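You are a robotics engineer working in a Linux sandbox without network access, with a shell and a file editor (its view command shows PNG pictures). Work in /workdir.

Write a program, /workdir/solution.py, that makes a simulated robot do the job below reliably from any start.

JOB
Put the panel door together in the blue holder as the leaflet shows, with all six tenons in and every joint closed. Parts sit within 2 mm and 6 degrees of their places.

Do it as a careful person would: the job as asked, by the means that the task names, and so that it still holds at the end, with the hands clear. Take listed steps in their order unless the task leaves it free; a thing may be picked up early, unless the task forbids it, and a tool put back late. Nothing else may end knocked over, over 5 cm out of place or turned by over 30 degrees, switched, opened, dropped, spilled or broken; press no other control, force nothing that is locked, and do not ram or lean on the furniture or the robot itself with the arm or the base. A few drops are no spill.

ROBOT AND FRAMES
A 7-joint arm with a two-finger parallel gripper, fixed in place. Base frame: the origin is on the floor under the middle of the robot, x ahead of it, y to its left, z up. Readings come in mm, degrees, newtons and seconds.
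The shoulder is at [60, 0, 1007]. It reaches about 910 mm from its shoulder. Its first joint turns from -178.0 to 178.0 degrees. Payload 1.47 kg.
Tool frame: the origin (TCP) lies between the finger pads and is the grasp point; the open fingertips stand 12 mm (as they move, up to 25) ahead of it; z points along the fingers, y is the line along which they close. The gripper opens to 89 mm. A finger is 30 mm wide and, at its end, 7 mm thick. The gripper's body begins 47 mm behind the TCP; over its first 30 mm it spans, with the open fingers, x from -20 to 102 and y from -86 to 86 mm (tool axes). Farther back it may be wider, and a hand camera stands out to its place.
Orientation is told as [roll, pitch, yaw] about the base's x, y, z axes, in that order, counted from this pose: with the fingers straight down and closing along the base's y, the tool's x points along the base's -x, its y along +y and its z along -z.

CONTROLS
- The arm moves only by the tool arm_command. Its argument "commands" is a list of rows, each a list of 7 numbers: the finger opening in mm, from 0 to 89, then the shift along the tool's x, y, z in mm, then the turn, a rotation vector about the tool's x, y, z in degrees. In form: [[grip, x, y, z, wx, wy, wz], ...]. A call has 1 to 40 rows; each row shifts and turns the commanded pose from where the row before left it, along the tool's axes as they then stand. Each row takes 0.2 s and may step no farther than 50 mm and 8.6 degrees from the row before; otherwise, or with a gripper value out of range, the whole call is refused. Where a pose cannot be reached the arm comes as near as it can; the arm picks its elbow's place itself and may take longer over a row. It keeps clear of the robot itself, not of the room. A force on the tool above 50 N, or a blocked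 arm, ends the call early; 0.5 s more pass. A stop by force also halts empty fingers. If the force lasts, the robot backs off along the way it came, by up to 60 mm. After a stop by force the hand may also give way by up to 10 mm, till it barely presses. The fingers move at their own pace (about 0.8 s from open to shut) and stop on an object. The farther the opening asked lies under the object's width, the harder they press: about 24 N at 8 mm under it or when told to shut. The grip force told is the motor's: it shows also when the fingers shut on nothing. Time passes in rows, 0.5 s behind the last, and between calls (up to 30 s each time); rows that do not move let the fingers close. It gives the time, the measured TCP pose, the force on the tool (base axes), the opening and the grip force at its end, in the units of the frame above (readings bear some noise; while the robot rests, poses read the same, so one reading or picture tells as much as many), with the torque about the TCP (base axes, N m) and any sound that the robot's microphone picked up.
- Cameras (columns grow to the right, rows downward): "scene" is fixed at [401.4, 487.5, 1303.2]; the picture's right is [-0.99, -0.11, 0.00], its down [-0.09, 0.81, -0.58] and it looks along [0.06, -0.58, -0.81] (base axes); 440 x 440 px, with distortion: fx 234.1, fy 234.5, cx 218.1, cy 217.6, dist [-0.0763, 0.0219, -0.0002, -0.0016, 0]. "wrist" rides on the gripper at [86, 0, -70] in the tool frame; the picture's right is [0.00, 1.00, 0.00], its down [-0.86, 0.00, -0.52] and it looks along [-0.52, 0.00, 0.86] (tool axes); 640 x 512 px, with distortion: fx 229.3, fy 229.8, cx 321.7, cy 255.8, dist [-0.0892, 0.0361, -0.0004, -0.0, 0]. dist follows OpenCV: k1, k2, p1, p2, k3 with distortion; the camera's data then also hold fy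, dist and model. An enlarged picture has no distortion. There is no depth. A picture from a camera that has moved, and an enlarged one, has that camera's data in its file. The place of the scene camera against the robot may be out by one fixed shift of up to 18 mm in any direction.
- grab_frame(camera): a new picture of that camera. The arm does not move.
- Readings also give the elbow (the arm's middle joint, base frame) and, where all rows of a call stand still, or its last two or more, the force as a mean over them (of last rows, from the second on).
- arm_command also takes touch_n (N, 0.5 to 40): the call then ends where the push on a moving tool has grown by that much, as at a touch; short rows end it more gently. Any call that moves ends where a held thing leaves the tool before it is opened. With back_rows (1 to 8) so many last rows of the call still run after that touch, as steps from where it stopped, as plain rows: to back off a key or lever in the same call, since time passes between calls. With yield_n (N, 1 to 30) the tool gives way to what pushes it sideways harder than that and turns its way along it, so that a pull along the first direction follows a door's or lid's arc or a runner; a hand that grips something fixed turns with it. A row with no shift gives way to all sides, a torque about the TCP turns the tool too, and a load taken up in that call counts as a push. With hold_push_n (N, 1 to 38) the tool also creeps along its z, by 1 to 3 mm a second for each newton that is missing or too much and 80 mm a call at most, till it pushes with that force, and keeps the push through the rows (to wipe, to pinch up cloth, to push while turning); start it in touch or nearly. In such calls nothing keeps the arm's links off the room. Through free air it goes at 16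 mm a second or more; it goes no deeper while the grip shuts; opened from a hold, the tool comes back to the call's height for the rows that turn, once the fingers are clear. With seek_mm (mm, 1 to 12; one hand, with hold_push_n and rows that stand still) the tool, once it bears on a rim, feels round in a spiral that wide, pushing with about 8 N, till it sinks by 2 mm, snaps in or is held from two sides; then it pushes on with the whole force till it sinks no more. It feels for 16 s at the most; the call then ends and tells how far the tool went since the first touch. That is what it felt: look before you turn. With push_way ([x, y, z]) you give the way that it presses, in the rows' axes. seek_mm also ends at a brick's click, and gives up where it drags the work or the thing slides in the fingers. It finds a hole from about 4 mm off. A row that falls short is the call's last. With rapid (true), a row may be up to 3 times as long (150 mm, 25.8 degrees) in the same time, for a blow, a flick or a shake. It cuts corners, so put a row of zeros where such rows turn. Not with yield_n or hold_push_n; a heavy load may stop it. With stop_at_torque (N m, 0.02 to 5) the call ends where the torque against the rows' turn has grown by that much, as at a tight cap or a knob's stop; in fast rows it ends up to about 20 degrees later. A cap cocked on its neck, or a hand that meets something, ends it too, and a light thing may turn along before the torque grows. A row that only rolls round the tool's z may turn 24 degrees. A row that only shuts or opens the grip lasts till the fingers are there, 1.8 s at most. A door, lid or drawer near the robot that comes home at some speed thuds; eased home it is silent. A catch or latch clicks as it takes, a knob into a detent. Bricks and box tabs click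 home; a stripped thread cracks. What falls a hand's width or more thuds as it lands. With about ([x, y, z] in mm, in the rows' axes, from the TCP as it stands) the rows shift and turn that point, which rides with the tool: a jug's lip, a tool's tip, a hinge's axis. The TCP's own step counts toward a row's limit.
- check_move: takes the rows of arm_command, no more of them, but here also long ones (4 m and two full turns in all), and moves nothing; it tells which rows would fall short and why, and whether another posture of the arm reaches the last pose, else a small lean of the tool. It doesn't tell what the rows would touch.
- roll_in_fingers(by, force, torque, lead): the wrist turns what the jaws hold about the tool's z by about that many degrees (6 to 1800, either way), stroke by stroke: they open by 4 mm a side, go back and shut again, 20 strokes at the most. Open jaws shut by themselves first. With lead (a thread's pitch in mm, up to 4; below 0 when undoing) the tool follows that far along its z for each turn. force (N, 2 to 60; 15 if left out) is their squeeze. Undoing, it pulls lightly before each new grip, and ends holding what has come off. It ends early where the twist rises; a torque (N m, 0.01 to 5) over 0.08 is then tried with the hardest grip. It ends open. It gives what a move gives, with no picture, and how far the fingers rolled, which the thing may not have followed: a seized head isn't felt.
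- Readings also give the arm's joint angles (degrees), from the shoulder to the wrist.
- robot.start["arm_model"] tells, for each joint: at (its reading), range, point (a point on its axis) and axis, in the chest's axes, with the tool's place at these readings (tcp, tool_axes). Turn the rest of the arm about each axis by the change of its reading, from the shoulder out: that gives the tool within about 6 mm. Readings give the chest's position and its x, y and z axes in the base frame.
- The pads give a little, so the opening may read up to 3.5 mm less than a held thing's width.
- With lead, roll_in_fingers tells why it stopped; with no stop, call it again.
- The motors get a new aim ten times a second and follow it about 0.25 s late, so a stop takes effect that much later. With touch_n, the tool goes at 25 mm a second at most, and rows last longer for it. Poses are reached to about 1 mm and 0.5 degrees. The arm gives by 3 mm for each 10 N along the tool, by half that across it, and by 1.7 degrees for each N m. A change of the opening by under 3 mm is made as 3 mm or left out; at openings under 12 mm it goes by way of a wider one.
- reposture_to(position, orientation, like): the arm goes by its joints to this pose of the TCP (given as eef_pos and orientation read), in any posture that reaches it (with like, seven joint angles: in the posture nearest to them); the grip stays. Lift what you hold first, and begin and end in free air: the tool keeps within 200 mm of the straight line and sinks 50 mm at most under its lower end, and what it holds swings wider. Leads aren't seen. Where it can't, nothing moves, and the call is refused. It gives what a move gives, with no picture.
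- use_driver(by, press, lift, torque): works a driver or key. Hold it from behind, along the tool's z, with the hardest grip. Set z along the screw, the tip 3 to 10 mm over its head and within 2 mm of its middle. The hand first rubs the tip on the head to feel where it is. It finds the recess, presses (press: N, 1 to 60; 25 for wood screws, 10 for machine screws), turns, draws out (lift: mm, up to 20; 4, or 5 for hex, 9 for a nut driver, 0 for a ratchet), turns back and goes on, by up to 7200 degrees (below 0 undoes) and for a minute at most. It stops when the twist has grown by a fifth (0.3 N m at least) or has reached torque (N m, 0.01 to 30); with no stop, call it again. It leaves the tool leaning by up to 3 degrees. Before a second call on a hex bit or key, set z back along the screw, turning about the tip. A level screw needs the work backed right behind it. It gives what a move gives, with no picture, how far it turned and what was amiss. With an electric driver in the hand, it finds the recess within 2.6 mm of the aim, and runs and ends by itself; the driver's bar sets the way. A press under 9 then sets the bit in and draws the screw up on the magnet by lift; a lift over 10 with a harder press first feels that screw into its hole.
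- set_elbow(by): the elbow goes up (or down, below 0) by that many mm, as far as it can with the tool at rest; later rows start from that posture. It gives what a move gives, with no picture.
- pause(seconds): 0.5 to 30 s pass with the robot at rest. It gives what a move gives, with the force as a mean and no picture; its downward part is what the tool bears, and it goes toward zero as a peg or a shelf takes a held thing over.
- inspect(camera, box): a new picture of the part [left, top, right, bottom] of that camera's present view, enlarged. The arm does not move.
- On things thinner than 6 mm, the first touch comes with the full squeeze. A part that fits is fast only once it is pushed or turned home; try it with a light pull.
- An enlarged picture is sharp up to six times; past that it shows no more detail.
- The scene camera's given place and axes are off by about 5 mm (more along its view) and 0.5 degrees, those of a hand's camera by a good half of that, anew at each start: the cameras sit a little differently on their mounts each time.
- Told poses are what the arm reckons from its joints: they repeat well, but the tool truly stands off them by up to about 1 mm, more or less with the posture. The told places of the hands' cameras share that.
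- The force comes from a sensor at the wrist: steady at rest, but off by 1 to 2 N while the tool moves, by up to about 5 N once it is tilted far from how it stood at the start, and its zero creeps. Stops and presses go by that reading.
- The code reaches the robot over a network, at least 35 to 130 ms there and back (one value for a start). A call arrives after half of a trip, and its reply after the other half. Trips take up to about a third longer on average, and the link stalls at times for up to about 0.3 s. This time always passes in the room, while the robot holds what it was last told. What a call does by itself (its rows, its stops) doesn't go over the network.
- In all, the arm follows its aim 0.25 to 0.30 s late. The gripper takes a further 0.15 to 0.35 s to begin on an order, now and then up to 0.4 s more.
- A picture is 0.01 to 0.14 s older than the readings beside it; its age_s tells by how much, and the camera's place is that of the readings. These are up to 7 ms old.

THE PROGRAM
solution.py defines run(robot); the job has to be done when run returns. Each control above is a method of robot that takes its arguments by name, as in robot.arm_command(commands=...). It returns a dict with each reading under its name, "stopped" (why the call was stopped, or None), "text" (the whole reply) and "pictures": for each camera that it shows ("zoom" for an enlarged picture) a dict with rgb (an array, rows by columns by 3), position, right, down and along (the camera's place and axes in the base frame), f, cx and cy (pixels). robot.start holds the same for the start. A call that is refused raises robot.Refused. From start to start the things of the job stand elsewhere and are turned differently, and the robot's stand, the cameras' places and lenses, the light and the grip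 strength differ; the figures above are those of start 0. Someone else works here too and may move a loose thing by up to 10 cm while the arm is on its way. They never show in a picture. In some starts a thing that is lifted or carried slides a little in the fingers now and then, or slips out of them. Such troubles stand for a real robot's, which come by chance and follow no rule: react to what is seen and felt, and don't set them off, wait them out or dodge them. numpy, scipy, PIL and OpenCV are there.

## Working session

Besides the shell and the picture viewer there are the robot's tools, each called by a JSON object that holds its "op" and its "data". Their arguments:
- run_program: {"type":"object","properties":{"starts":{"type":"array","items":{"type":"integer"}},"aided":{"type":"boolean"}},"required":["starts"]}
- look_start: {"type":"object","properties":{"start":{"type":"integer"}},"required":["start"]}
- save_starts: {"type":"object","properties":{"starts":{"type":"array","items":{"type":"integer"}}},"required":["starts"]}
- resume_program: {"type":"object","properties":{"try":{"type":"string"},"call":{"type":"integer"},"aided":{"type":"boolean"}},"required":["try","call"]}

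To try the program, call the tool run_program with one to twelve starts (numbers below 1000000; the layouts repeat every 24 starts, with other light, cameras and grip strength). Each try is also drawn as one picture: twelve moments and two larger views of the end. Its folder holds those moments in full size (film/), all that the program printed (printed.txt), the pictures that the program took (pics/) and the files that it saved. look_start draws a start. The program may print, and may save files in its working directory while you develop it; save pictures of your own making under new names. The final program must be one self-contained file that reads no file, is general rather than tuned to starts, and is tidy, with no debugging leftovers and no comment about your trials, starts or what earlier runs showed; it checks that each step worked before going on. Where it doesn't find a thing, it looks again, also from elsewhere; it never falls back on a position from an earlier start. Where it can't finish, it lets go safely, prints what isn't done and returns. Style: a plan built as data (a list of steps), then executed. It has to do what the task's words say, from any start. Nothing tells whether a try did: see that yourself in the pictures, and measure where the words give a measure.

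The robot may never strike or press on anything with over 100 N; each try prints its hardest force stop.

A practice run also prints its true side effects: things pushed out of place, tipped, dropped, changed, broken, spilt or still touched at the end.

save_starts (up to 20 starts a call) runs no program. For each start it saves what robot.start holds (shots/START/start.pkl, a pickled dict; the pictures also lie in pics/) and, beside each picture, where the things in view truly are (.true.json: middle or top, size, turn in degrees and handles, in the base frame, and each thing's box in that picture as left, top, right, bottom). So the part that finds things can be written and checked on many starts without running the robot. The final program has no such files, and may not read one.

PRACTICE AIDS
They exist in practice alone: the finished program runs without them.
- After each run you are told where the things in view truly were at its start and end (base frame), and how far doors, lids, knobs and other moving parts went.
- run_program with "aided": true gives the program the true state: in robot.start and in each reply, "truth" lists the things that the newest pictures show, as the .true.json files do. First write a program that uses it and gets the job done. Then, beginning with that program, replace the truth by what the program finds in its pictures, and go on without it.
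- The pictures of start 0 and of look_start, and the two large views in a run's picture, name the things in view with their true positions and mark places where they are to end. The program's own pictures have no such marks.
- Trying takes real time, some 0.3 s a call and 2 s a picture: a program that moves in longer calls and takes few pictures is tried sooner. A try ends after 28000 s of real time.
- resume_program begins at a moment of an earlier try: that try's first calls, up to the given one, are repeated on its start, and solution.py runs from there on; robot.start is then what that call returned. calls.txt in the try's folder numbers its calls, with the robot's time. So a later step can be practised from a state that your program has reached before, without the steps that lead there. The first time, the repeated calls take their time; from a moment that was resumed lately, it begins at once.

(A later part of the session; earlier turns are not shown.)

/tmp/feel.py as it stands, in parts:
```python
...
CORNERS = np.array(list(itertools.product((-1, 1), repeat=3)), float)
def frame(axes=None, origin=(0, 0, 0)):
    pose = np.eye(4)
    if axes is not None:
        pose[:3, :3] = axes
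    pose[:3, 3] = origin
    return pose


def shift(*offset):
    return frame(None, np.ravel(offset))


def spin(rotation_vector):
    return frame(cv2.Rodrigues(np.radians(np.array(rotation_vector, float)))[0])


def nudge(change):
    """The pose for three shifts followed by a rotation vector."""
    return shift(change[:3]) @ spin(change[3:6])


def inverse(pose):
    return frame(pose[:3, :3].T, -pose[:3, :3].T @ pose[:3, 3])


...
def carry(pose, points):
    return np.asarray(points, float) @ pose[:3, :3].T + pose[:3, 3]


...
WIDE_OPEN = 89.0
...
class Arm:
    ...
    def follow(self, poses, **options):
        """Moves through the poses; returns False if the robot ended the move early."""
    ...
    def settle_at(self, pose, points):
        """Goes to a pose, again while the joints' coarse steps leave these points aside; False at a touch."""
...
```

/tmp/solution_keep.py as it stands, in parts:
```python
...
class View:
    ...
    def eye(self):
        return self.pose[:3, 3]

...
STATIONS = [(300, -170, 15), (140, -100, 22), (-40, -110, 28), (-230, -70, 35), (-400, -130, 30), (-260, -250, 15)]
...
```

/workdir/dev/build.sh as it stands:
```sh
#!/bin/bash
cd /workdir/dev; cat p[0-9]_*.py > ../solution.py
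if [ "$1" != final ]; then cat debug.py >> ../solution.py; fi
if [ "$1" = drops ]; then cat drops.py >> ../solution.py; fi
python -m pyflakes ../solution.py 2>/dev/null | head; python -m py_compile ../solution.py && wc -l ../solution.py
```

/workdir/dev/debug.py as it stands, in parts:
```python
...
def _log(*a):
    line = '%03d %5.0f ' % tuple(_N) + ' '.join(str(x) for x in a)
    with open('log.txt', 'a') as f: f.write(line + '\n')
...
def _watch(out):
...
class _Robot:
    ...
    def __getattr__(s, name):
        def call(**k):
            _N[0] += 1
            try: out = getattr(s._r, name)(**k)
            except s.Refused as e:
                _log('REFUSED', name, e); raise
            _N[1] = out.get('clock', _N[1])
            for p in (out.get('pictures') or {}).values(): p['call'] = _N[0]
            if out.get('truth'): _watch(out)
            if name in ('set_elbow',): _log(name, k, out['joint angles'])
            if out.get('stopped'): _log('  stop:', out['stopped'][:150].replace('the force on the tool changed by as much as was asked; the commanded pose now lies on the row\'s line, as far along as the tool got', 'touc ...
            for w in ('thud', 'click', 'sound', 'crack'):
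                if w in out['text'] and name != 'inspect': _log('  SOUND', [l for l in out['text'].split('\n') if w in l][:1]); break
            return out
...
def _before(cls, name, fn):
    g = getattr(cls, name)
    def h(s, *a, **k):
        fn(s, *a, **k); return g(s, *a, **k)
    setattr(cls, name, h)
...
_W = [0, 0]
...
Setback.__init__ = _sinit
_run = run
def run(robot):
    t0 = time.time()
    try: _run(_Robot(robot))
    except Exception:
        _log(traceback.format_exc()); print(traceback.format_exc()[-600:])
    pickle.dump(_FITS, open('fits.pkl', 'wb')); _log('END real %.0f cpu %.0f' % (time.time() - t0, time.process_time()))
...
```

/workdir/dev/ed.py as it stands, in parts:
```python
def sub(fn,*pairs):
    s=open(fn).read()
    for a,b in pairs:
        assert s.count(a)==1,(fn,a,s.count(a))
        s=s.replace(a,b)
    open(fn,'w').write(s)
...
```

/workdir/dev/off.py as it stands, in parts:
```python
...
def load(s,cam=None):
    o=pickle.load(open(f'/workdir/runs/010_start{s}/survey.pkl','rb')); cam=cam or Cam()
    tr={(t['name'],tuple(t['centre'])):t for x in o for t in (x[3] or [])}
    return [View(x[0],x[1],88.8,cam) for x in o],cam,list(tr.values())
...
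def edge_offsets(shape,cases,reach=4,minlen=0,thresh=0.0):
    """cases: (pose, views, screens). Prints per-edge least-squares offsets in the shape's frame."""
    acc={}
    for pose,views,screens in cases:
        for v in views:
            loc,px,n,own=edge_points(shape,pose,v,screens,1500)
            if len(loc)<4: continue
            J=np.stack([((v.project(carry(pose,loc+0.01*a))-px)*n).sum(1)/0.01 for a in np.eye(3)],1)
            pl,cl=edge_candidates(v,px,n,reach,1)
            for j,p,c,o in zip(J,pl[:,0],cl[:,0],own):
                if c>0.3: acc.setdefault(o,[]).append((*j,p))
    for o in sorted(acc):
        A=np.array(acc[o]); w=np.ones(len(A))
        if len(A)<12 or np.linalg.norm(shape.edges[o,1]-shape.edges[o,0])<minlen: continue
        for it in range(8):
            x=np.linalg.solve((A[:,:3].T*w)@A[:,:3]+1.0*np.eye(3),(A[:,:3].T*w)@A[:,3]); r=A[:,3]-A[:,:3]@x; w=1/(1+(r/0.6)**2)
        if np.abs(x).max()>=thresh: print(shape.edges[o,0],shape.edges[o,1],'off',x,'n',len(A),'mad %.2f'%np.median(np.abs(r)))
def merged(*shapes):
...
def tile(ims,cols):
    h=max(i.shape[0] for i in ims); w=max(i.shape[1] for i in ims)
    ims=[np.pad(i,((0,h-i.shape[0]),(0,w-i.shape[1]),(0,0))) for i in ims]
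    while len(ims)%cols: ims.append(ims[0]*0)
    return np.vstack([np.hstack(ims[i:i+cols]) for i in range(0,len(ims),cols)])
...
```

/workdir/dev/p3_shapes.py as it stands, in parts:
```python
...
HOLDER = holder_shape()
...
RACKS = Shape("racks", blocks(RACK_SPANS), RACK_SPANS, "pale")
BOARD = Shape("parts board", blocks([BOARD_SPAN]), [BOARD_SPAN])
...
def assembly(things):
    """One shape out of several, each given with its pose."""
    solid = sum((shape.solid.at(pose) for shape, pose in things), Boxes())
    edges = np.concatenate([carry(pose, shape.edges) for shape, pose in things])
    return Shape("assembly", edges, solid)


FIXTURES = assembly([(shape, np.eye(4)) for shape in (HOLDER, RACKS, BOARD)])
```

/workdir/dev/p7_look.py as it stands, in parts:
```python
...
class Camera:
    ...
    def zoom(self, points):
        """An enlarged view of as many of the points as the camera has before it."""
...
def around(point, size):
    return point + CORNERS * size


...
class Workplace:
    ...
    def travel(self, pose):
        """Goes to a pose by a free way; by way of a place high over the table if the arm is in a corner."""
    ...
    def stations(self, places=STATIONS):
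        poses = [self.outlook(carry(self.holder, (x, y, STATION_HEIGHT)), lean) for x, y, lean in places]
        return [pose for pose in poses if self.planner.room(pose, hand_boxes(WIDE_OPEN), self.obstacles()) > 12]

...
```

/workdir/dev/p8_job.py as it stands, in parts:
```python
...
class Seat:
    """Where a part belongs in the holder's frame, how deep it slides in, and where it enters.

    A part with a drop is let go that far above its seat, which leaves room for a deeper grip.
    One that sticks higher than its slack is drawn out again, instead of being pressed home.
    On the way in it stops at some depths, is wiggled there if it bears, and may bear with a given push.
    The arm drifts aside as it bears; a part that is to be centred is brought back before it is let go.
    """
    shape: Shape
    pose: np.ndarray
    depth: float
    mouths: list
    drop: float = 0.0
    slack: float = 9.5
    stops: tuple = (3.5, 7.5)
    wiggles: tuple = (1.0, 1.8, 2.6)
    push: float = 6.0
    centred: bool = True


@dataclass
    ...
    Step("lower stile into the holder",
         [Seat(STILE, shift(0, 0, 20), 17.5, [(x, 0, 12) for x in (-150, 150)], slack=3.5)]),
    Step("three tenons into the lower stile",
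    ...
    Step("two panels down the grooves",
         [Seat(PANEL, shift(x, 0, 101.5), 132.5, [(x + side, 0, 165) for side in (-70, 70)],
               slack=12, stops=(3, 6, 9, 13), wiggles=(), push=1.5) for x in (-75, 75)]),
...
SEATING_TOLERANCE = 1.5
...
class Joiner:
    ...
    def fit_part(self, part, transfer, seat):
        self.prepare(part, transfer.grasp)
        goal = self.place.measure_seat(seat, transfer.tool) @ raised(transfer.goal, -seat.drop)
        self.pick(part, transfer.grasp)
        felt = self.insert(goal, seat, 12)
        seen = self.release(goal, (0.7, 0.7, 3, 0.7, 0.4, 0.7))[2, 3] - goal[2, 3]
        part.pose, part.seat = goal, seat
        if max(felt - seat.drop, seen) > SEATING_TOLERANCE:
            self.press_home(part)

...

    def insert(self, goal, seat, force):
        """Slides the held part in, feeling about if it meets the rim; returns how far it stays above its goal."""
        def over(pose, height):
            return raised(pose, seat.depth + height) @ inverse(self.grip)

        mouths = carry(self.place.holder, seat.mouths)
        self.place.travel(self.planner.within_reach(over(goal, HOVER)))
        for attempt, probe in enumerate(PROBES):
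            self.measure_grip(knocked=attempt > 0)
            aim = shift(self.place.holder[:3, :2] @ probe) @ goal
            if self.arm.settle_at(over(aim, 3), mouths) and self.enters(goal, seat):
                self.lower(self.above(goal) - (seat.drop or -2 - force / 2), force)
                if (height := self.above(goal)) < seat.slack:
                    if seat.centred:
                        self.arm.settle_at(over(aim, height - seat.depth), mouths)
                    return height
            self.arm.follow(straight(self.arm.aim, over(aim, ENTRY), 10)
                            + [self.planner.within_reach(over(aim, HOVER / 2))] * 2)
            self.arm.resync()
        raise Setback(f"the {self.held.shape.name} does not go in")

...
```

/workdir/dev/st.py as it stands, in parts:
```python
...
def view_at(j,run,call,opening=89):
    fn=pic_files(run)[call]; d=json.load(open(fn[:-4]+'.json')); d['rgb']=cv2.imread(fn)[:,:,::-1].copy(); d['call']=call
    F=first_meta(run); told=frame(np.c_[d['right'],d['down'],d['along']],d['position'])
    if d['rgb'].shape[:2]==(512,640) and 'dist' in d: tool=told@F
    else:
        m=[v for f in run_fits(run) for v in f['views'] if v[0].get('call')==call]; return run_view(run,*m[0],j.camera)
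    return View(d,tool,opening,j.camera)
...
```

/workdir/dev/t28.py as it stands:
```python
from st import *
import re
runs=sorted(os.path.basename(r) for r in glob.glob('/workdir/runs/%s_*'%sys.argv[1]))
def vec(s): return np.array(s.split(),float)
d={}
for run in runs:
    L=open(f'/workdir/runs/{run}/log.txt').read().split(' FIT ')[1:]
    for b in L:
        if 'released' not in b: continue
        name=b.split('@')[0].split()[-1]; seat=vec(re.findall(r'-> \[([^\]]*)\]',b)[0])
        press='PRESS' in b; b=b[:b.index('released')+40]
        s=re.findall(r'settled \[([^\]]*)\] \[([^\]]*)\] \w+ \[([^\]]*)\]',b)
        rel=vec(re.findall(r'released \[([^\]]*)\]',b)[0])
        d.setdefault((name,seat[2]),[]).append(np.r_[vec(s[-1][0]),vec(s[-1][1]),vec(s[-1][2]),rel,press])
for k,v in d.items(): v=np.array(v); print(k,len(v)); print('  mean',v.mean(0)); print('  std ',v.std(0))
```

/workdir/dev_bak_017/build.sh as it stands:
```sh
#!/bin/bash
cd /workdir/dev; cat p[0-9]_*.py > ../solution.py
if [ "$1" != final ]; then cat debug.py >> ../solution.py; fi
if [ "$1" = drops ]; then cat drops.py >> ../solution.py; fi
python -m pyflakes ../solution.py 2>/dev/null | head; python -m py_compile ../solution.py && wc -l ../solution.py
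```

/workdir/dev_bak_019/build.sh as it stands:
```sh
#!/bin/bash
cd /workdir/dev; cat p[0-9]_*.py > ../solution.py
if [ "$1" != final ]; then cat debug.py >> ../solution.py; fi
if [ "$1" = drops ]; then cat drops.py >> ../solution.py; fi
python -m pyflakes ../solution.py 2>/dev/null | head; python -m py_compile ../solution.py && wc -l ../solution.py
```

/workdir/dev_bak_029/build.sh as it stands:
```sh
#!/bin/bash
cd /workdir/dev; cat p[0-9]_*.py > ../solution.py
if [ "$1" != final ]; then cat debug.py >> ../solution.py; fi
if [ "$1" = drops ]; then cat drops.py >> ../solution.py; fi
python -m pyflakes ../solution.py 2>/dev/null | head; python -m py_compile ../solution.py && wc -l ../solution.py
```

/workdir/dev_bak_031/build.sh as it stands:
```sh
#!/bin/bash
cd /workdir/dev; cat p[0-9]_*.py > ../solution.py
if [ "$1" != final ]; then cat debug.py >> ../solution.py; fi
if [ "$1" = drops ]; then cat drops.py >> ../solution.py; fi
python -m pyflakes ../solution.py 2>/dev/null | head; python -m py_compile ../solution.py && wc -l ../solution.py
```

```bash
cd /workdir/dev; export PYTHONPATH=.:$PYTHONPATH; cat ed.py; sed -n 22,50p p5_find.py; sed -n 1,40p p6_plan.py
```

```text
def sub(fn,*pairs):
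    s=open(fn).read()
    for a,b in pairs:
        assert s.count(a)==1,(fn,a,s.count(a))
        s=s.replace(a,b)
    open(fn,'w').write(s)
def between(fn,a,b):
    s=open(fn).read(); i=s.index(a); return s[i:s.index(b,i) if b else None]
def swap(fn,a,b,new): sub(fn,(between(fn,a,b),new))
    """Middle, heading, length and width of each blue patch, as if it lay level at that height."""
    mask = cv2.morphologyEx((view.likeness("blue") > 0.5).astype(np.uint8), cv2.MORPH_OPEN, np.ones((3, 3)))
    patches = []
    for contour in cv2.findContours(mask, cv2.RETR_EXTERNAL, cv2.CHAIN_APPROX_NONE)[0]:
        if cv2.contourArea(contour) > 250 and view.within(contour[:, 0], 1).all():
            middle, sides, angle = cv2.minAreaRect(view.on_plane(contour[:, 0], height)[:, :2].astype(np.float32))
            patches.append((np.r_[middle, height], angle + 90 * (sides[1] > sides[0]), max(sides), min(sides)))
    return patches


def find_holder(view):
    """The holder's pose from one wide view, or None. Its known length tells how far off it is."""
    fits = []
    for middle, yaw, length, width in blue_patches(view, view.eye[2] - 400):
        if 3.6 < length / max(width, 1) < 5.4:
            place = view.eye + (middle - view.eye) * 376 / length
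            for half_turn in (0, 180):
                fit = Fit(shift(place) @ spin(Z * (yaw + half_turn)))
                for spread in ((4, 4, 8, 0.4, 0.4, 1), (2, 2, 3, 0.4, 0.4, 0.4)):
                    fit = fit_edges(FIXTURES, fit.pose, [view], spread)
                fits.append(fit)
    best = max(fits, key=lambda fit: fit.support, default=None)
    if best is None or best.support < 0.6:
        return None
    return shift(best.pose[:3, 3]) @ spin(Z * heading(best.pose[:3, 0]))


def find_leaflet(views, holder):
    """The leaflet's pose from the blue figure on it, or None."""
# ---------------------------------------------------------------- planning grasps and routes

# In the holder's frame: the table, and the room beyond its end that the hand keeps out of.
FURNITURE = Boxes.spanning((-460, 1500, -280, 700, -80, TABLE_TOP), (-1500, -515, -190, 700, -80, 135))
OVER_THE_TABLE = Boxes.spanning((-420, 520, -250, 330, TABLE_TOP, 300))
# Where the fingertips may come on each kind of part; the least area for a firm grip, and one that makes it sure.
HOLDS = {
    STILE: ([X * x for x in (0, 25, -25, 50, -50)], 250, 800),
    END_RAIL: ([Z * z for z in (46, -46, 34, -34, 20, -20)], 200, 850),
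    MIDDLE_RAIL: ([Z * z for z in (46, -46, 34, -34, 20, -20)], 200, 850),
    PANEL: ([np.array([x, 0, z]) for x in (0, 30, -30) for z in (46, -46, 60, -60)], 250, 850),
    TENON: ([np.array([x, 0, z]) for x in (0, 4, -4) for z in (9, -9, 5, -5)], 140, 340),
}
# A tenon that lies flat can only be pinched with the fingertips' corners, at these places.
PINCHES = {TENON: [np.array([0, y, z]) for y in (3, -3) for z in (10, -10)]}
PAD = np.array([(x, 0, -z) for x in np.arange(-14, 15, 2) for z in np.arange(3, 37, 2)], float)
FINGER_ROOM = 11.0
STAND_OFF = 55.0
LIFT = 35.0
# A part enters its seat from this far above; it may have slid in the fingers, so it is looked at higher up.
ENTRY, HOVER = 8.0, 40.0


def raised(poses, height):
    return shift(Z * height) @ poses


def backed(tools, length=STAND_OFF):
    return tools @ shift(-Z * length)


@dataclass
class Grasp:
    """The tool's pose and the middle of the contact, both in the part's frame."""
    tool: np.ndarray
    contact: np.ndarray
    width: float
    firm: bool
    cost: float
```

```bash
cd /workdir/dev; export PYTHONPATH=.:$PYTHONPATH; python - <<'E'
from ed import *
sub('p3_shapes.py',('''FIXTURES = assembly([(shape, np.eye(4)) for shape in (HOLDER, RACKS, BOARD)])''',
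'''# Their edges are rounded, so that they look a little lower than they are.
FIXTURES = assembly([(shape, shift(Z * -0.35)) for shape in (HOLDER, RACKS, BOARD)])'''))
sub('p8_job.py',
('''a part that is to be centred is brought back before it is let go.
''','''a part that is to be centred is brought back before it is let go.
    One that has play between fixed stops is first shifted by its sway, to feel where they are.
'''),
('''    centred: bool = True
''','''    centred: bool = True
    sway: float = 0.0
'''),
('''for x in (-150, 150)], slack=3.5)]),''','''for x in (-150, 150)], slack=3.5, sway=2.5)]),'''),
('''shift(x, 0, 101.5), 132.5,''','''shift(x, 0, 102), 132,'''),
('''        if max(felt - seat.drop, seen) > SEATING_TOLERANCE:''','''        if felt - seat.drop > SEATING_TOLERANCE or seen > 2 * SEATING_TOLERANCE:'''),
('''                    if seat.centred:
                        self.arm.settle_at(over(aim, height - seat.depth), mouths)
''','''                    if seat.centred:
                        self.centre(over(aim, height - seat.depth), seat.sway, mouths)
'''),
('''    def insert(self, goal, seat, force):''','''    def centre(self, tool, sway, mouths):
        """Brings the hand to a pose, or else midway between the stops that the held part meets within the sway."""
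        ways = [side * way for way in self.place.holder[:3, :2].T for side in (1, -1)] if sway else []
        middle = np.zeros(3)
        for way in ways:
            self.arm.follow([shift(way * sway) @ tool] * 3)
            middle += way * (way @ (self.arm.tool - tool)[:3, 3]) / 2
        self.arm.settle_at(shift(middle) @ tool, mouths)

    def insert(self, goal, seat, force):'''))
sub('debug.py',('''    try: _run(_Robot(robot))
''','''    try:
        r = _Robot(robot); _run(r)
        if robot.start.get('truth'): _survey(r)
'''),('''_run = run
''','''def _survey(r):
    W = _JOB[0].place; W.arm.opening = WIDE_OPEN
    for st in W.stations(STATIONS[1:4]):
        W.travel(st); x = np.clip(carry(inverse(W.holder), st[:3, 3])[0], -90, 90)
        for z in (30, 170): W.camera.zoom(around(carry(W.holder, (x, 0, z)), (70, 10, 30)))
    pickle.dump(_BOXES, open('boxes.pkl', 'wb'))
_BOXES = []
_before(Joiner, 'centre', lambda s, t, sway, m: _W.append(t))
_before(Arm, 'settle_at', lambda s, p, m: sys._getframe(2).f_code.co_name == 'centre' and _log('  middle', (p - _W[-1])[:3, 3], 'camera side', (inverse(_JOB[0].place.holder) @ p)[:3, 0]))
_run = run
'''),('''            if out.get('truth'): _watch(out)
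''','''            if out.get('truth'):
                _watch(out)
                for c, p in (out.get('pictures') or {}).items(): _BOXES.append((_N[0], c, {k: v for k, v in p.items() if k != 'rgb'}, out['truth']))
'''))
s=open('debug.py').read()
s=s.replace("_before(Joiner, 'centre', lambda s, t, sway, m: _W.append(t))\n_before(Arm, 'settle_at', lambda s, p, m: sys._getframe(2).f_code.co_name == 'centre' and _log('  middle', (p - _W[-1])[:3, 3], 'camera side', (inverse(_JOB[0].place.holder) @ p)[:3, 0]))\n",
"_C = []\n_before(Joiner, 'centre', lambda s, t, sway, m: _C.append(t))\n_before(Arm, 'settle_at', lambda s, p, m: _C and _log('  middle', (p - _C.pop())[:3, 3], 'camera side', (inverse(_JOB[0].place.holder) @ p)[:3, 0]))\n")
open('debug.py','w').write(s)
E
./build.sh; grep -n "_before(Arm\|_wrap(Arm" debug.py | cut -c1-120
```

```text
2254 ../solution.py
88:_wrap(Arm, 'settle_at', lambda s, r, p, m: _log('  settled', (s.tool - p)[:3, 3], difference(p, s.tool)[3:], r, s.for
111:_before(Arm, 'settle_at', lambda s, p, m: _C and _log('  middle', (p - _C.pop())[:3, 3], 'camera side', (inverse(_JO
```

{"op": "run_program", "data": {"starts": [148,149,150,163,138,146,143,144,152,169], "aided": true}}

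```text
start 148: the program ran to its end; ended at 701 s after 395 calls; force stops 0; side effects: none; picture: runs/035_start148/film.png
truly, at the start (base frame, mm): door stile middle [467.0, 220.0, 769.0], turned -96.0 degrees; door stile middle [385.0, 180.0, 769.0], turned -90.0 degrees; end rail middle [338.0, 372.0, 811.0], turned 19.0 degrees; middle rail middle [639.0, 432.0, 811.0], turned -15.0 degrees; end rail middle [530.0, 401.0, 811.0], turned 65.0 degrees; loose tenon middle [370.0, 515.0, 767.0], turned -90.0 degrees; loose tenon middle [370.0, 465.0, 767.0], turned -90.0 degrees; loose tenon middle [425.0, 515.0, 767.0], turned -90.0 degrees; loose tenon middle [425.0, 465.0, 767.0], turned -90.0 degrees; loose tenon middle [425.0, 415.0, 767.0], turned -90.0 degrees; door panel middle [432.0, -120.0, 818.0], turned -90.0 degrees; door panel middle [532.0, -120.0, 818.0], turned -90.0 degrees; door parts board middle [495.0, 180.0, 755.0], turned -90.0 degrees; door holder middle [555.0, 180.0, 763.0], turned -90.0 degrees
truly, at the end (base frame, mm): door stile middle [555.0, 181.0, 779.0], turned -90.0 degrees; door stile middle [556.0, 180.0, 944.0], turned -90.0 degrees; end rail middle [555.0, 31.0, 861.0], turned 89.0 degrees; middle rail middle [555.0, 181.0, 861.0], turned 91.0 degrees; end rail middle [556.0, 331.0, 861.0], turned -90.0 degrees; door panel middle [555.0, 105.0, 861.0], turned 90.0 degrees; door panel middle [556.0, 255.0, 861.0], turned 90.0 degrees; door parts board middle [495.0, 180.0, 755.0], turned -90.0 degrees; door holder middle [555.0, 180.0, 763.0], turned -90.0 degrees; door leaflet middle [796.0, 249.0, 873.0], turned -92.0 degrees
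The door is put together.

start 149: the program ran to its end; ended at 769 s after 414 calls; force stops 0; side effects: none; picture: runs/035_start149/film.png
truly, at the start (base frame, mm): door stile middle [510.0, 80.0, 769.0], turned -90.0 degrees; door stile middle [435.0, 80.0, 769.0], turned -90.0 degrees; end rail middle [550.0, 325.0, 811.0], turned -175.0 degrees; middle rail middle [797.0, 430.0, 750.0], turned 104.0 degrees; end rail middle [699.0, 316.0, 811.0], turned -175.0 degrees; loose tenon middle [420.0, 415.0, 767.0], turned -90.0 degrees; loose tenon middle [420.0, 365.0, 767.0], turned -90.0 degrees; loose tenon middle [420.0, 315.0, 767.0], turned -90.0 degrees; loose tenon middle [475.0, 415.0, 767.0], turned -90.0 degrees; loose tenon middle [475.0, 365.0, 767.0], turned -90.0 degrees; loose tenon middle [475.0, 315.0, 767.0], turned -90.0 degrees; door panel middle [482.0, -220.0, 818.0], turned -90.0 degrees; door panel middle [582.0, -220.0, 818.0], turned -90.0 degrees
truly, at the end (base frame, mm): door stile middle [605.0, 81.0, 779.0], turned -90.0 degrees; door stile middle [605.0, 81.0, 944.0], turned -90.0 degrees; end rail middle [605.0, -69.0, 861.0], turned 90.0 degrees; middle rail middle [605.0, 81.0, 861.0], turned -89.0 degrees; end rail middle [605.0, 231.0, 861.0], turned -90.0 degrees; door panel middle [605.0, 6.0, 861.0], turned 90.0 degrees; door panel middle [605.0, 156.0, 861.0], turned 90.0 degrees; door parts board middle [545.0, 80.0, 755.0], turned -90.0 degrees; door holder middle [605.0, 80.0, 763.0], turned -90.0 degrees
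The door is put together.

start 150: the program ran to its end; ended at 803 s after 451 calls; force stops 0; side effects: none; picture: runs/035_start150/film.png
truly, at the start (base frame, mm): door stile middle [560.0, 30.0, 769.0], turned -90.0 degrees; door stile middle [485.0, 30.0, 769.0], turned -90.0 degrees; end rail middle [482.0, 457.0, 802.0], turned -116.0 degrees; middle rail middle [756.0, 380.0, 811.0], turned 98.0 degrees; end rail middle [832.0, 313.0, 750.0], turned 90.0 degrees; loose tenon middle [470.0, 365.0, 767.0], turned -90.0 degrees; loose tenon middle [470.0, 315.0, 767.0], turned -90.0 degrees; loose tenon middle [470.0, 265.0, 767.0], turned -90.0 degrees; loose tenon middle [525.0, 365.0, 767.0], turned -90.0 degrees; loose tenon middle [525.0, 315.0, 767.0], turned -90.0 degrees; loose tenon middle [525.0, 265.0, 767.0], turned -90.0 degrees; door panel middle [532.0, -270.0, 818.0], turned -90.0 degrees; door panel middle [632.0, -270.0, 818.0], turned -90.0 degrees; door parts board middle [595.0, 30.0, 755.0], turned -90.0 degrees; door holder middle [655.0, 30.0, 763.0], turned -90.0 degrees
truly, at the end (base frame, mm): door stile middle [655.0, 30.0, 779.0], turned -90.0 degrees; door stile middle [656.0, 30.0, 944.0], turned -90.0 degrees; end rail middle [655.0, 180.0, 861.0], turned -90.0 degrees; middle rail middle [655.0, 30.0, 861.0], turned 90.0 degrees; end rail middle [655.0, -119.0, 861.0], turned 90.0 degrees; door panel middle [655.0, 104.0, 861.0], turned -90.0 degrees; door panel middle [655.0, -44.0, 861.0], turned -90.0 degrees; door parts board middle [595.0, 30.0, 755.0], turned -90.0 degrees; door holder middle [655.0, 30.0, 763.0], turned -90.0 degrees; door leaflet middle [915.0, 63.0, 873.0],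 turned -96.0 degrees
Setback: the arm was stopped on its way (stopped in row 6: the held thing left the tool; the commanded pose is now the measured one).
Setback: the panel slipped out of the fingers.
The door is put together.

start 163: the program ran to its end; ended at 725 s after 395 calls; force stops 0; side effects: none; picture: runs/035_start163/film.png
truly, at the start (base frame, mm): door stile middle [510.0, 80.0, 769.0], turned -90.0 degrees; door stile middle [435.0, 80.0, 769.0], turned -90.0 degrees; end rail middle [682.0, 223.0, 811.0], turned -42.0 degrees; middle rail middle [736.0, 441.0, 802.0], turned 107.0 degrees; end rail middle [652.0, 435.0, 811.0], turned 107.0 degrees; loose tenon middle [420.0, 415.0, 767.0], turned -90.0 degrees; loose tenon middle [420.0, 365.0, 767.0], turned -90.0 degrees; loose tenon middle [420.0, 315.0, 767.0], turned -90.0 degrees; loose tenon middle [475.0, 415.0, 767.0], turned -90.0 degrees; loose tenon middle [475.0, 365.0, 767.0], turned -90.0 degrees; loose tenon middle [475.0, 315.0, 767.0], turned -90.0 degrees; door panel middle [482.0, -220.0, 818.0], turned -90.0 degrees; door panel middle [582.0, -220.0, 818.0], turned -90.0 degrees; door holder middle [605.0, 80.0, 763.0], turned -90.0 degrees; door parts board middle [545.0, 80.0, 755.0], turned -90.0 degrees
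truly, at the end (base frame, mm): door stile middle [605.0, 80.0, 779.0], turned -90.0 degrees; door stile middle [605.0, 79.0, 944.0], turned -90.0 degrees; end rail middle [605.0, -71.0, 861.0], turned 90.0 degrees; middle rail middle [605.0, 79.0, 861.0], turned 90.0 degrees; end rail middle [605.0, 229.0, 861.0], turned -90.0 degrees; door panel middle [605.0, 4.0, 861.0], turned 90.0 degrees; door panel middle [605.0, 154.0, 861.0], turned 90.0 degrees; door parts board middle [545.0, 80.0, 755.0], turned -90.0 degrees; door holder middle [605.0, 80.0, 763.0], turned -90.0 degrees
The door is put together.

start 138: the program ran to its end; ended at 757 s after 400 calls; force stops 0; side effects: none; picture: runs/035_start138/film.png
truly, at the start (base frame, mm): door stile middle [560.0, -20.0, 769.0], turned -90.0 degrees; door stile middle [485.0, -20.0, 769.0], turned -90.0 degrees; end rail middle [733.0, 70.0, 811.0], turned -56.0 degrees; middle rail middle [751.0, 214.0, 811.0], turned -178.0 degrees; end rail middle [846.0, 339.0, 760.0], turned -169.0 degrees; loose tenon middle [470.0, 315.0, 767.0], turned -90.0 degrees; loose tenon middle [470.0, 265.0, 767.0], turned -90.0 degrees; loose tenon middle [470.0, 215.0, 767.0], turned -90.0 degrees; loose tenon middle [525.0, 315.0, 767.0], turned -90.0 degrees; loose tenon middle [525.0, 265.0, 767.0], turned -90.0 degrees; loose tenon middle [525.0, 215.0, 767.0], turned -90.0 degrees; door panel middle [532.0, -320.0, 818.0], turned -90.0 degrees; door panel middle [632.0, -320.0, 818.0], turned -90.0 degrees; door parts board middle [595.0, -20.0, 755.0], turned -90.0 degrees; door holder middle [655.0, -20.0, 763.0], turned -90.0 degrees
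truly, at the end (base frame, mm): door stile middle [655.0, -20.0, 779.0], turned -90.0 degrees; door stile middle [655.0, -19.0, 944.0], turned -90.0 degrees; end rail middle [655.0, -170.0, 861.0], turned 90.0 degrees; middle rail middle [655.0, -20.0, 861.0], turned 89.0 degrees; end rail middle [656.0, 130.0, 861.0], turned -90.0 degrees; door panel middle [656.0, 55.0, 861.0], turned 90.0 degrees; door panel middle [655.0, -95.0, 861.0], turned -90.0 degrees; door parts board middle [595.0, -20.0, 755.0], turned -90.0 degrees; door holder middle [655.0, -20.0, 763.0], turned -90.0 degrees; door leaflet middle [902.0, -12.0, 873.0], turned -85.0 degrees
The door is put together.

start 146: the program ran to its end; ended at 915 s after 456 calls; force stops 0; side effects: none; picture: runs/035_start146/film.png
truly, at the start (base frame, mm): door stile middle [440.0, -65.0, 769.0], turned -90.0 degrees; door stile middle [385.0, -20.0, 769.0], turned -90.0 degrees; end rail middle [638.0, 6.0, 811.0], turned 88.0 degrees; middle rail middle [645.0, 218.0, 811.0], turned 13.0 degrees; end rail middle [531.0, 336.0, 811.0], turned -112.0 degrees; loose tenon middle [370.0, 265.0, 767.0], turned -90.0 degrees; loose tenon middle [370.0, 215.0, 767.0], turned -90.0 degrees; loose tenon middle [425.0, 315.0, 767.0], turned -90.0 degrees; loose tenon middle [425.0, 265.0, 767.0], turned -90.0 degrees; loose tenon middle [425.0, 215.0, 767.0], turned -90.0 degrees; door panel middle [432.0, -320.0, 818.0], turned -90.0 degrees; door panel middle [532.0, -320.0, 818.0], turned -90.0 degrees; door holder middle [555.0, -20.0, 763.0], turned -90.0 degrees; door parts board middle [495.0, -20.0, 755.0], turned -90.0 degrees; blue t-shirt middle [562.0, -582.0,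 758.0], its own corners (two of the hem, then the upper outer ends) [[412.0, -697.0, 742.0], [495.0, -571.0, 765.0], [445.0, -644.0, 746.0], [324.0, -617.0, 747.0]], the middle of its top edge [426.0, -455.0, 742.0], 25% lying open
truly, at the end (base frame, mm): door stile middle [556.0, -20.0, 779.0], turned -90.0 degrees; door stile middle [556.0, -20.0, 944.0], turned -90.0 degrees; end rail middle [555.0, -170.0, 861.0], turned 89.0 degrees; middle rail middle [555.0, -20.0, 861.0], turned -90.0 degrees; end rail middle [556.0, 130.0, 861.0], turned -90.0 degrees; door panel middle [556.0, 55.0, 861.0], turned 90.0 degrees; door panel middle [556.0, -95.0, 861.0], turned -90.0 degrees; door parts board middle [495.0, -20.0, 755.0], turned -90.0 degrees; door holder middle [555.0, -20.0, 763.0], turned -90.0 degrees; door leaflet middle [793.0, 71.0, 873.0], turned -90.0 degrees
Setback: the arm was stopped on its way (stopped in row 4: the held thing left the tool; the commanded pose is now the measured one).
Setback: the middle rail slipped out of the fingers.
Setback: the arm was stopped on its way (stopped in row 12: the held thing left the tool; the commanded pose is now the measured one).
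Setback: the tenon slipped out of the fingers.
The door is put together.

start 143: the program ran to its end; ended at 694 s after 392 calls; force stops 0; side effects: none; picture: runs/035_start143/film.png
truly, at the start (base frame, mm): door stile middle [510.0, 180.0, 769.0], turned -90.0 degrees; door stile middle [435.0, 180.0, 769.0], turned -90.0 degrees; end rail middle [695.0, 235.0, 811.0], turned 69.0 degrees; middle rail middle [667.0, 549.0, 811.0], turned -90.0 degrees; end rail middle [585.0, 535.0, 811.0], turned 43.0 degrees; loose tenon middle [420.0, 515.0, 767.0], turned -90.0 degrees; loose tenon middle [420.0, 465.0, 767.0], turned -90.0 degrees; loose tenon middle [420.0, 415.0, 767.0], turned -90.0 degrees; loose tenon middle [475.0, 515.0, 767.0], turned -90.0 degrees; loose tenon middle [475.0, 465.0, 767.0], turned -90.0 degrees; loose tenon middle [475.0, 415.0, 767.0], turned -90.0 degrees; door panel middle [482.0, -120.0, 818.0], turned -90.0 degrees; door panel middle [582.0, -120.0, 818.0], turned -90.0 degrees; door parts board middle [545.0, 180.0, 755.0], turned -90.0 degrees
truly, at the end (base frame, mm): door stile middle [605.0, 180.0, 779.0], turned -90.0 degrees; door stile middle [605.0, 180.0, 944.0], turned -90.0 degrees; end rail middle [605.0, 330.0, 861.0], turned -90.0 degrees; middle rail middle [606.0, 180.0, 861.0], turned -90.0 degrees; end rail middle [605.0, 31.0, 861.0], turned 90.0 degrees; door panel middle [605.0, 105.0, 861.0], turned 90.0 degrees; door panel middle [605.0, 255.0, 861.0], turned 90.0 degrees; door parts board middle [545.0, 180.0, 755.0], turned -90.0 degrees; door holder middle [605.0, 180.0, 763.0], turned -90.0 degrees; door leaflet middle [833.0, 262.0, 873.0], turned -92.0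 degrees
The door is put together.

start 144: the program ran to its end; ended at 748 s after 398 calls; force stops 0; side effects: none; picture: runs/035_start144/film.png
truly, at the start (base frame, mm): door stile middle [605.0, 71.0, 769.0], turned 103.0 degrees; door stile middle [535.0, 80.0, 769.0], turned -90.0 degrees; end rail middle [783.0, 205.0, 811.0], turned -77.0 degrees; middle rail middle [733.0, 318.0, 811.0], turned -34.0 degrees; end rail middle [746.0, 457.0, 811.0], turned -11.0 degrees; loose tenon middle [520.0, 415.0, 767.0], turned -90.0 degrees; loose tenon middle [520.0, 365.0, 767.0], turned -90.0 degrees; loose tenon middle [520.0, 315.0, 767.0], turned -90.0 degrees; loose tenon middle [575.0, 415.0, 767.0], turned -90.0 degrees; loose tenon middle [575.0, 365.0, 767.0], turned -90.0 degrees; loose tenon middle [575.0, 315.0, 767.0], turned -90.0 degrees; door panel middle [582.0, -220.0, 818.0], turned -90.0 degrees; door panel middle [682.0, -220.0, 818.0], turned -90.0 degrees; door parts board middle [645.0, 80.0, 755.0], turned -90.0 degrees
truly, at the end (base frame, mm): door stile middle [705.0, 80.0, 779.0], turned -90.0 degrees; door stile middle [705.0, 80.0, 944.0], turned -90.0 degrees; end rail middle [705.0, -70.0, 861.0], turned 90.0 degrees; middle rail middle [705.0, 79.0, 861.0], turned 90.0 degrees; end rail middle [705.0, 229.0, 861.0], turned -90.0 degrees; door panel middle [705.0, 155.0, 861.0], turned -90.0 degrees; door panel middle [705.0, 5.0, 861.0], turned 90.0 degrees; door parts board middle [645.0, 80.0, 755.0], turned -90.0 degrees; door holder middle [705.0, 80.0, 763.0], turned -90.0 degrees
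The door is put together.

start 152: the program ran to its end; ended at 697 s after 382 calls; force stops 0; side effects: none; picture: runs/035_start152/film.png
truly, at the start (base frame, mm): door stile middle [610.0, 80.0, 769.0], turned -90.0 degrees; door stile middle [535.0, 80.0, 769.0], turned -90.0 degrees; end rail middle [787.0, 130.0, 811.0], turned -148.0 degrees; middle rail middle [752.0, 318.0, 811.0], turned 58.0 degrees; end rail middle [738.0, 437.0, 811.0], turned 13.0 degrees; loose tenon middle [520.0, 415.0, 767.0], turned -90.0 degrees; loose tenon middle [520.0, 365.0, 767.0], turned -90.0 degrees; loose tenon middle [520.0, 315.0, 767.0], turned -90.0 degrees; loose tenon middle [575.0, 415.0, 767.0], turned -90.0 degrees; loose tenon middle [575.0, 365.0, 767.0], turned -90.0 degrees; loose tenon middle [575.0, 315.0, 767.0], turned -90.0 degrees; door panel middle [582.0, -220.0, 818.0], turned -90.0 degrees; door panel middle [682.0, -220.0, 818.0], turned -90.0 degrees
truly, at the end (base frame, mm): door stile middle [705.0, 80.0, 779.0], turned -90.0 degrees; door stile middle [706.0, 80.0, 944.0], turned -90.0 degrees; end rail middle [705.0, 230.0, 861.0], turned -90.0 degrees; middle rail middle [706.0, 80.0, 861.0], turned 90.0 degrees; end rail middle [706.0, -71.0, 861.0], turned 90.0 degrees; door panel middle [705.0, 155.0, 861.0], turned -90.0 degrees; door panel middle [706.0, 5.0, 861.0], turned -90.0 degrees; door parts board middle [645.0, 80.0, 755.0], turned -90.0 degrees; door holder middle [705.0, 80.0, 763.0], turned -90.0 degrees; door leaflet middle [949.0, 78.0, 873.0], turned -94.0 degrees
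The door is put together.

start 169: the program ran to its end; ended at 819 s after 431 calls; force stops 0; side effects: none; picture: runs/035_start169/film.png
truly, at the start (base frame, mm): door stile middle [610.0, 80.0, 769.0], turned -90.0 degrees; door stile middle [535.0, 80.0, 769.0], turned -90.0 degrees; end rail middle [644.0, 448.0, 811.0], turned -19.0 degrees; middle rail middle [750.0, 438.0, 811.0], turned -78.0 degrees; end rail middle [870.0, 351.0, 793.0], turned -5.0 degrees; loose tenon middle [520.0, 415.0, 767.0], turned -90.0 degrees; loose tenon middle [520.0, 365.0, 767.0], turned -90.0 degrees; loose tenon middle [520.0, 315.0, 767.0], turned -90.0 degrees; loose tenon middle [575.0, 415.0, 767.0], turned -90.0 degrees; loose tenon middle [575.0, 365.0, 767.0], turned -90.0 degrees; loose tenon middle [575.0, 315.0, 767.0], turned -90.0 degrees; door panel middle [582.0, -220.0, 818.0], turned -90.0 degrees; door panel middle [682.0, -220.0, 818.0], turned -90.0 degrees; door parts board middle [645.0, 80.0, 755.0], turned -90.0 degrees; door holder middle [705.0, 80.0, 763.0], turned -90.0 degrees
truly, at the end (base frame, mm): door stile middle [706.0, 80.0, 779.0], turned -90.0 degrees; door stile middle [706.0, 79.0, 944.0], turned -90.0 degrees; end rail middle [706.0, 229.0, 861.0], turned -90.0 degrees; middle rail middle [706.0, 79.0, 861.0], turned -90.0 degrees; end rail middle [706.0, -70.0, 861.0], turned 89.0 degrees; door panel middle [706.0, 4.0, 861.0], turned 90.0 degrees; door panel middle [706.0, 154.0, 861.0], turned 90.0 degrees; door parts board middle [645.0, 80.0, 755.0], turned -90.0 degrees; door holder middle [705.0, 80.0, 763.0], turned -90.0 degrees; door leaflet middle [969.0, 131.0, 873.0], turned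 -96.0 degrees
Setback: the arm was stopped on its way (stopped in row 11: the held thing left the tool; the commanded pose is now the measured one).
Setback: the end rail slipped out of the fingers.
The door is put together.
```

```bash
cd /workdir/dev; export PYTHONPATH=.:$PYTHONPATH; rm -rf ../dev_bak_035; cp -r ../dev ../dev_bak_035; cat > t30.py <<'E'
from st import *
import re
from scipy.optimize import least_squares
runs=sorted(os.path.basename(r) for r in glob.glob('/workdir/runs/%s_*'%sys.argv[1]))
NOM={'door holder':[(0,0,4)],'door parts board':[(0,-60,-3.5)],'door stile':[(0,0,20),(0,0,185)],'end rail':[(-150,0,102.5),(150,0,102.5)],'middle rail':[(0,0,102.5)],'door panel':[(-75,0,102),(75,0,102)]}
ALL=[]
for run in runs:
    B=[b for b in pickle.load(open(f'/workdir/runs/{run}/boxes.pkl','rb')) if b[1]=='zoom'][-6:]
    hc=[t['centre'] for b in B for t in b[3] if t['name']=='door holder'][0]; H=shift(hc[0],hc[1],759)@spin(Z*-90)
    keys=[(n,p) for n,ps in NOM.items() for p in ps]; free=keys[2:]; obs=[]
    for k,b in enumerate(B):
        for t in b[3]:
            if t['name'] in NOM and 'board' not in t['name']:
                loc=carry(inverse(H),np.array(t['centre'],float)); p=min(NOM[t['name']],key=lambda p:np.linalg.norm(loc-p))
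                obs.append((k,(t['name'],p),np.array(t['size'])/2,np.array(t['box'],float)))
    def res(x):
        out=[]
        for k,key,half,box in obs:
            m=B[k][2]; cam=frame(np.c_[m['right'],m['down'],m['along']],m['position']); cam=nudge(np.r_[x[6*(k//2):6*(k//2)+3],0,0,0])@cam
            cam=frame(spin(x[6*(k//2)+3:6*(k//2)+6])[:3,:3]@cam[:3,:3],cam[:3,3])
            d=x[18+4*free.index(key):][:4] if key in free else np.zeros(4)
            P=carry(inverse(cam)@H@shift(np.array(key[1])+(d[0],d[1],0))@spin(Z*d[2])@spin(X*d[3]),CORNERS*half)
            if P[:,2].min()<30: continue
            u=P[:,:2]/P[:,2:]*m['f']+(m['cx'],m['cy']); out+=list((np.r_[u.min(0),u.max(0)]-box+x[-2:][[0,0,1,1]])*300/m['f']/0.15)
        return np.r_[out,x[:18]/np.tile([3,3,3,.5,.5,.5],3),x[18:-2]/np.tile([2,1,0.5,0.2],7)]
    r=least_squares(res,np.zeros(18+28+2),loss='soft_l1'); d=r.x[18:-2].reshape(7,4)
    L=open(f'/workdir/runs/{run}/log.txt').read(); mid=re.findall(r'middle \[([^\]]*)\] camera side \[([^\]]*)\]\n.*settled \[([^\]]*)\]',L)
    print(run[4:],'along',d[:,0],'through',d[:,1],'mad %.2f'%(np.median(np.abs(r.fun[:-46]))*0.15),'| felt',mid[0]); ALL.append(d[:,:2])
A=np.array(ALL); print([k[0][-5:]+str(k[1][0]) for k in free]); print('mean',A.mean(0).T); print('sd',A.std(0).T); print('max',np.linalg.norm(A,axis=2).max(0))
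E
python t30.py 035; python t27.py 035 | tail -3; python t28.py 035
```

```text
columns: holder err | felt above, grip x, grip z, mouth z, released z  for stile, rail, panel
[ 0.18  0.08 -0.24  0.17 -0.06 -0.43 -0.19  0.13 -0.39  0.08 -0.22  0.03 -0.02  0.35 -0.29 -0.39 -0.04  1.17]
[0.54 0.42 0.24 0.2  0.11 0.43 0.13 0.21 0.24 0.51 0.4  0.05 0.38 1.15 0.48 1.21 0.08 0.52]
('stile', np.float64(20.0)) 10
  mean [ 0.12  0.15  0.01  0.02 -0.08 -0.02 -0.24  0.2  -0.2   0.12  0.22  0.35  0.  ]
  std  [0.16 0.22 0.18 0.11 0.27 0.09 0.32 0.45 0.4  0.22 0.26 0.22 0.  ]
('tenon', np.float64(39.5)) 30
  mean [-0.03  0.01 -0.3   0.03  0.02  0.01 -0.04 -0.08 -0.06  0.12 -0.03  0.36  0.  ]
  std  [0.31 0.21 0.37 0.16 0.18 0.16 0.25 0.24 0.24 0.32 0.25 0.32 0.  ]
('rail', np.float64(102.5)) 30
  mean [ 0.3   0.01  0.12  0.01 -0.01 -0.    0.15 -0.1   0.21 -0.18  0.15 -0.03  0.  ]
  std  [0.32 0.31 0.25 0.15 0.12 0.16 0.6  0.65 0.7  0.45 0.31 0.55 0.  ]
('panel', np.float64(102.0)) 20
  mean [ 0.24  0.02  0.27  0.   -0.01  0.01  0.09 -0.18  0.48  0.12  0.16  1.17  0.05]
  std  [0.37 0.41 0.48 0.14 0.13 0.13 0.57 0.82 1.45 0.16 0.5  0.59 0.22]
('tenon', np.float64(164.5)) 30
  mean [ 0.06  0.01  0.01  0.07 -0.05 -0.01  0.13 -0.2  -0.05 -0.02 -0.04  0.52  0.  ]
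  std  [0.34 0.35 0.46 0.16 0.16 0.17 0.35 0.43 0.41 0.22 0.25 0.34 0.  ]
('stile', np.float64(185.0)) 10
  mean [ 0.21  0.02  0.01 -0.03  0.05  0.    0.09 -0.14 -0.72  0.23 -0.01 -0.09  1.  ]
  std  [0.39 0.35 0.1  0.14 0.07 0.08 0.41 0.31 0.94 0.24 0.11 0.26 0.  ]Traceback (most recent call last):
  File "/workdir/dev/t30.py", line 15, in <module>
    obs.append((k,(t['name'],p),np.array(t['size'])/2,np.array(t['box'],float)))
                                                               ~^^^^^^^
KeyError: 'box'
```

```bash
cd /workdir/dev; export PYTHONPATH=.:$PYTHONPATH; python - <<'E'
import pickle
B=pickle.load(open('/workdir/runs/035_start148/boxes.pkl','rb'))
for t in B[-1][3]: print(t)
E
grep -h -A1 "middle \[" /workdir/runs/035_*/log.txt | grep -v "middle \[0. 0. 0.\]" | grep -A1 "middle" | cut -c1-120
```

```text
{'name': 'door stile', 'centre': [555.0, 181.0, 779.0], 'size': [340.0, 20.0, 40.0], 'yaw': -90.0, 'tilt': 0, 'foot_top_z': [759.0, 799.0]}
{'name': 'door stile', 'centre': [556.0, 180.0, 944.0], 'size': [340.0, 20.0, 40.0], 'yaw': -90.0, 'tilt': 180, 'foot_top_z': [924.0, 964.0]}
{'name': 'end rail', 'centre': [555.0, 31.0, 861.0], 'size': [40.0, 20.0, 125.0], 'yaw': 89.0, 'tilt': 0, 'foot_top_z': [799.0, 924.0]}
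{'name': 'middle rail', 'centre': [555.0, 181.0, 861.0], 'size': [40.0, 20.0, 125.0], 'yaw': 91.0, 'tilt': 0, 'foot_top_z': [799.0, 924.0]}
{'name': 'end rail', 'centre': [556.0, 331.0, 861.0], 'size': [40.0, 20.0, 125.0], 'yaw': -90.0, 'tilt': 0, 'foot_top_z': [799.0, 924.0]}
{'name': 'door panel', 'centre': [555.0, 105.0, 861.0], 'size': [122.0, 6.0, 138.0], 'yaw': 90.0, 'tilt': 0, 'foot_top_z': [792.0, 930.0]}
{'name': 'door panel', 'centre': [556.0, 255.0, 861.0], 'size': [122.0, 6.0, 138.0], 'yaw': 90.0, 'tilt': 0, 'foot_top_z': [792.0, 930.0]}
{'name': 'door parts board', 'centre': [495.0, 180.0, 755.0], 'size': [780.0, 330.0, 31.0], 'yaw': -90.0, 'tilt': 0, 'foot_top_z': [740.0, 771.0]}
{'name': 'door holder', 'centre': [555.0, 180.0, 763.0], 'size': [370.0, 80.0, 28.0], 'yaw': -90.0, 'tilt': 0, 'foot_top_z': [749.0, 777.0]}
{'name': 'door leaflet', 'centre': [796.0, 249.0, 873.0], 'size': [420.0, 193.0, 265.0], 'yaw': -92.0, 'tilt': 0, 'foot_top_z': [740.0, 1005.0]}
075   155   middle [ 0.11 -0.72  0.  ] camera side [1.   0.   0.01]
076   156   settled [ 0.35 -0.   -0.3 ] [-0.02 -0.44 -0.01] True [-0.5  1.1 -0.5]
--
210   410 TRUTH middle rail [654. -20. 861.] {'yaw': 90.0, 'tilt': 0}
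--
--
071   144   middle [0.12 0.37 0.  ] camera side [-1.  0. -0.]
072   145   settled [-0.15  0.45 -0.  ] [ 0.07 -0.42 -0.07] True [-0.4 -0.3  0.1]
--
070   144   middle [ 0.27 -0.17  0.  ] camera side [-1.    0.    0.01]
072   146   settled [ 0.15  0.1  -0.  ] [-0.11 -0.29  0.02] True [-0.4  0.6  0.5]
--
070   160   middle [-0.33 -0.28  0.  ] camera side [1.   0.   0.01]
071   161   settled [ 0.4  -0.35  0.3 ] [-0.09  0.    0.04] True [ 0.  -0.1 -0.8]
--
071   137   middle [ 0.17  0.33 -0.  ] camera side [-1.  0. -0.]
074   140   settled [-0.    0.15  0.  ] [-0.03 -0.35  0.16] True [ 0.3  0.2 -0.5]
--
070   142   middle [-0.32 -0.06  0.  ] camera side [-1.  0. -0.]
071   144   settled [0.15 0.05 0.2 ] [0.01 0.05 0.07] True [ 0.  -0.4 -0.1]
--
079   158   middle [0.01 0.08 0.  ] camera side [-1.  0.  0.]
083   163   settled [0.05 0.3  0.2 ] [ 0.3   0.42 -0.12] True [-0.7 -0.2 -0.2]
--
067   136   middle [0.08 0.29 0.  ] camera side [-1.  0. -0.]
068   137   settled [-0.05  0.2  -0.  ] [ 0.08  0.06 -0.06] True [-0.5  0.5  0.4]
--
069   139   middle [0.35 0.47 0.  ] camera side [-1.  0. -0.]
071   141   settled [ 0.2  0.2 -0.2] [-0.02  0.01 -0.1 ] True [ 0.2  0.1 -0.4]
--
077   164   middle [-0.31  0.53  0.  ] camera side [-1.  0.  0.]
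079   166   settled [ 0.05  0.4  -0.1 ] [ 0.02  0.14 -0.1 ] True [-0.4  0.5 -0.5]
```

```bash
cd /workdir/dev; ./build.sh final; awk 'length>120' ../solution.py | wc -l; grep -n "open(\|pickle\|truth\|import " ../solution.py; tail -8 ../solution.py; md5sum ../solution.py; cp ../solution.py /workdir/dev/final_036.py
```

```text
2127 ../solution.py
0
8:import itertools
9:from collections import Counter
10:from dataclasses import dataclass
11:from functools import cache, cached_property, partial
13:import cv2
14:import numpy as np
15:from scipy import ndimage
16:from scipy.sparse.csgraph import connected_components
17:from scipy.spatial import cKDTree
18:from scipy.spatial.transform import Rotation


def run(robot):
    undone = Joiner(robot).work()
    for title in undone:
        print(f"Not done: {title}.")
    if not undone:
        print("The door is put together.")
35f77646716ff57c58284f77ecfee2e3  ../solution.py
```

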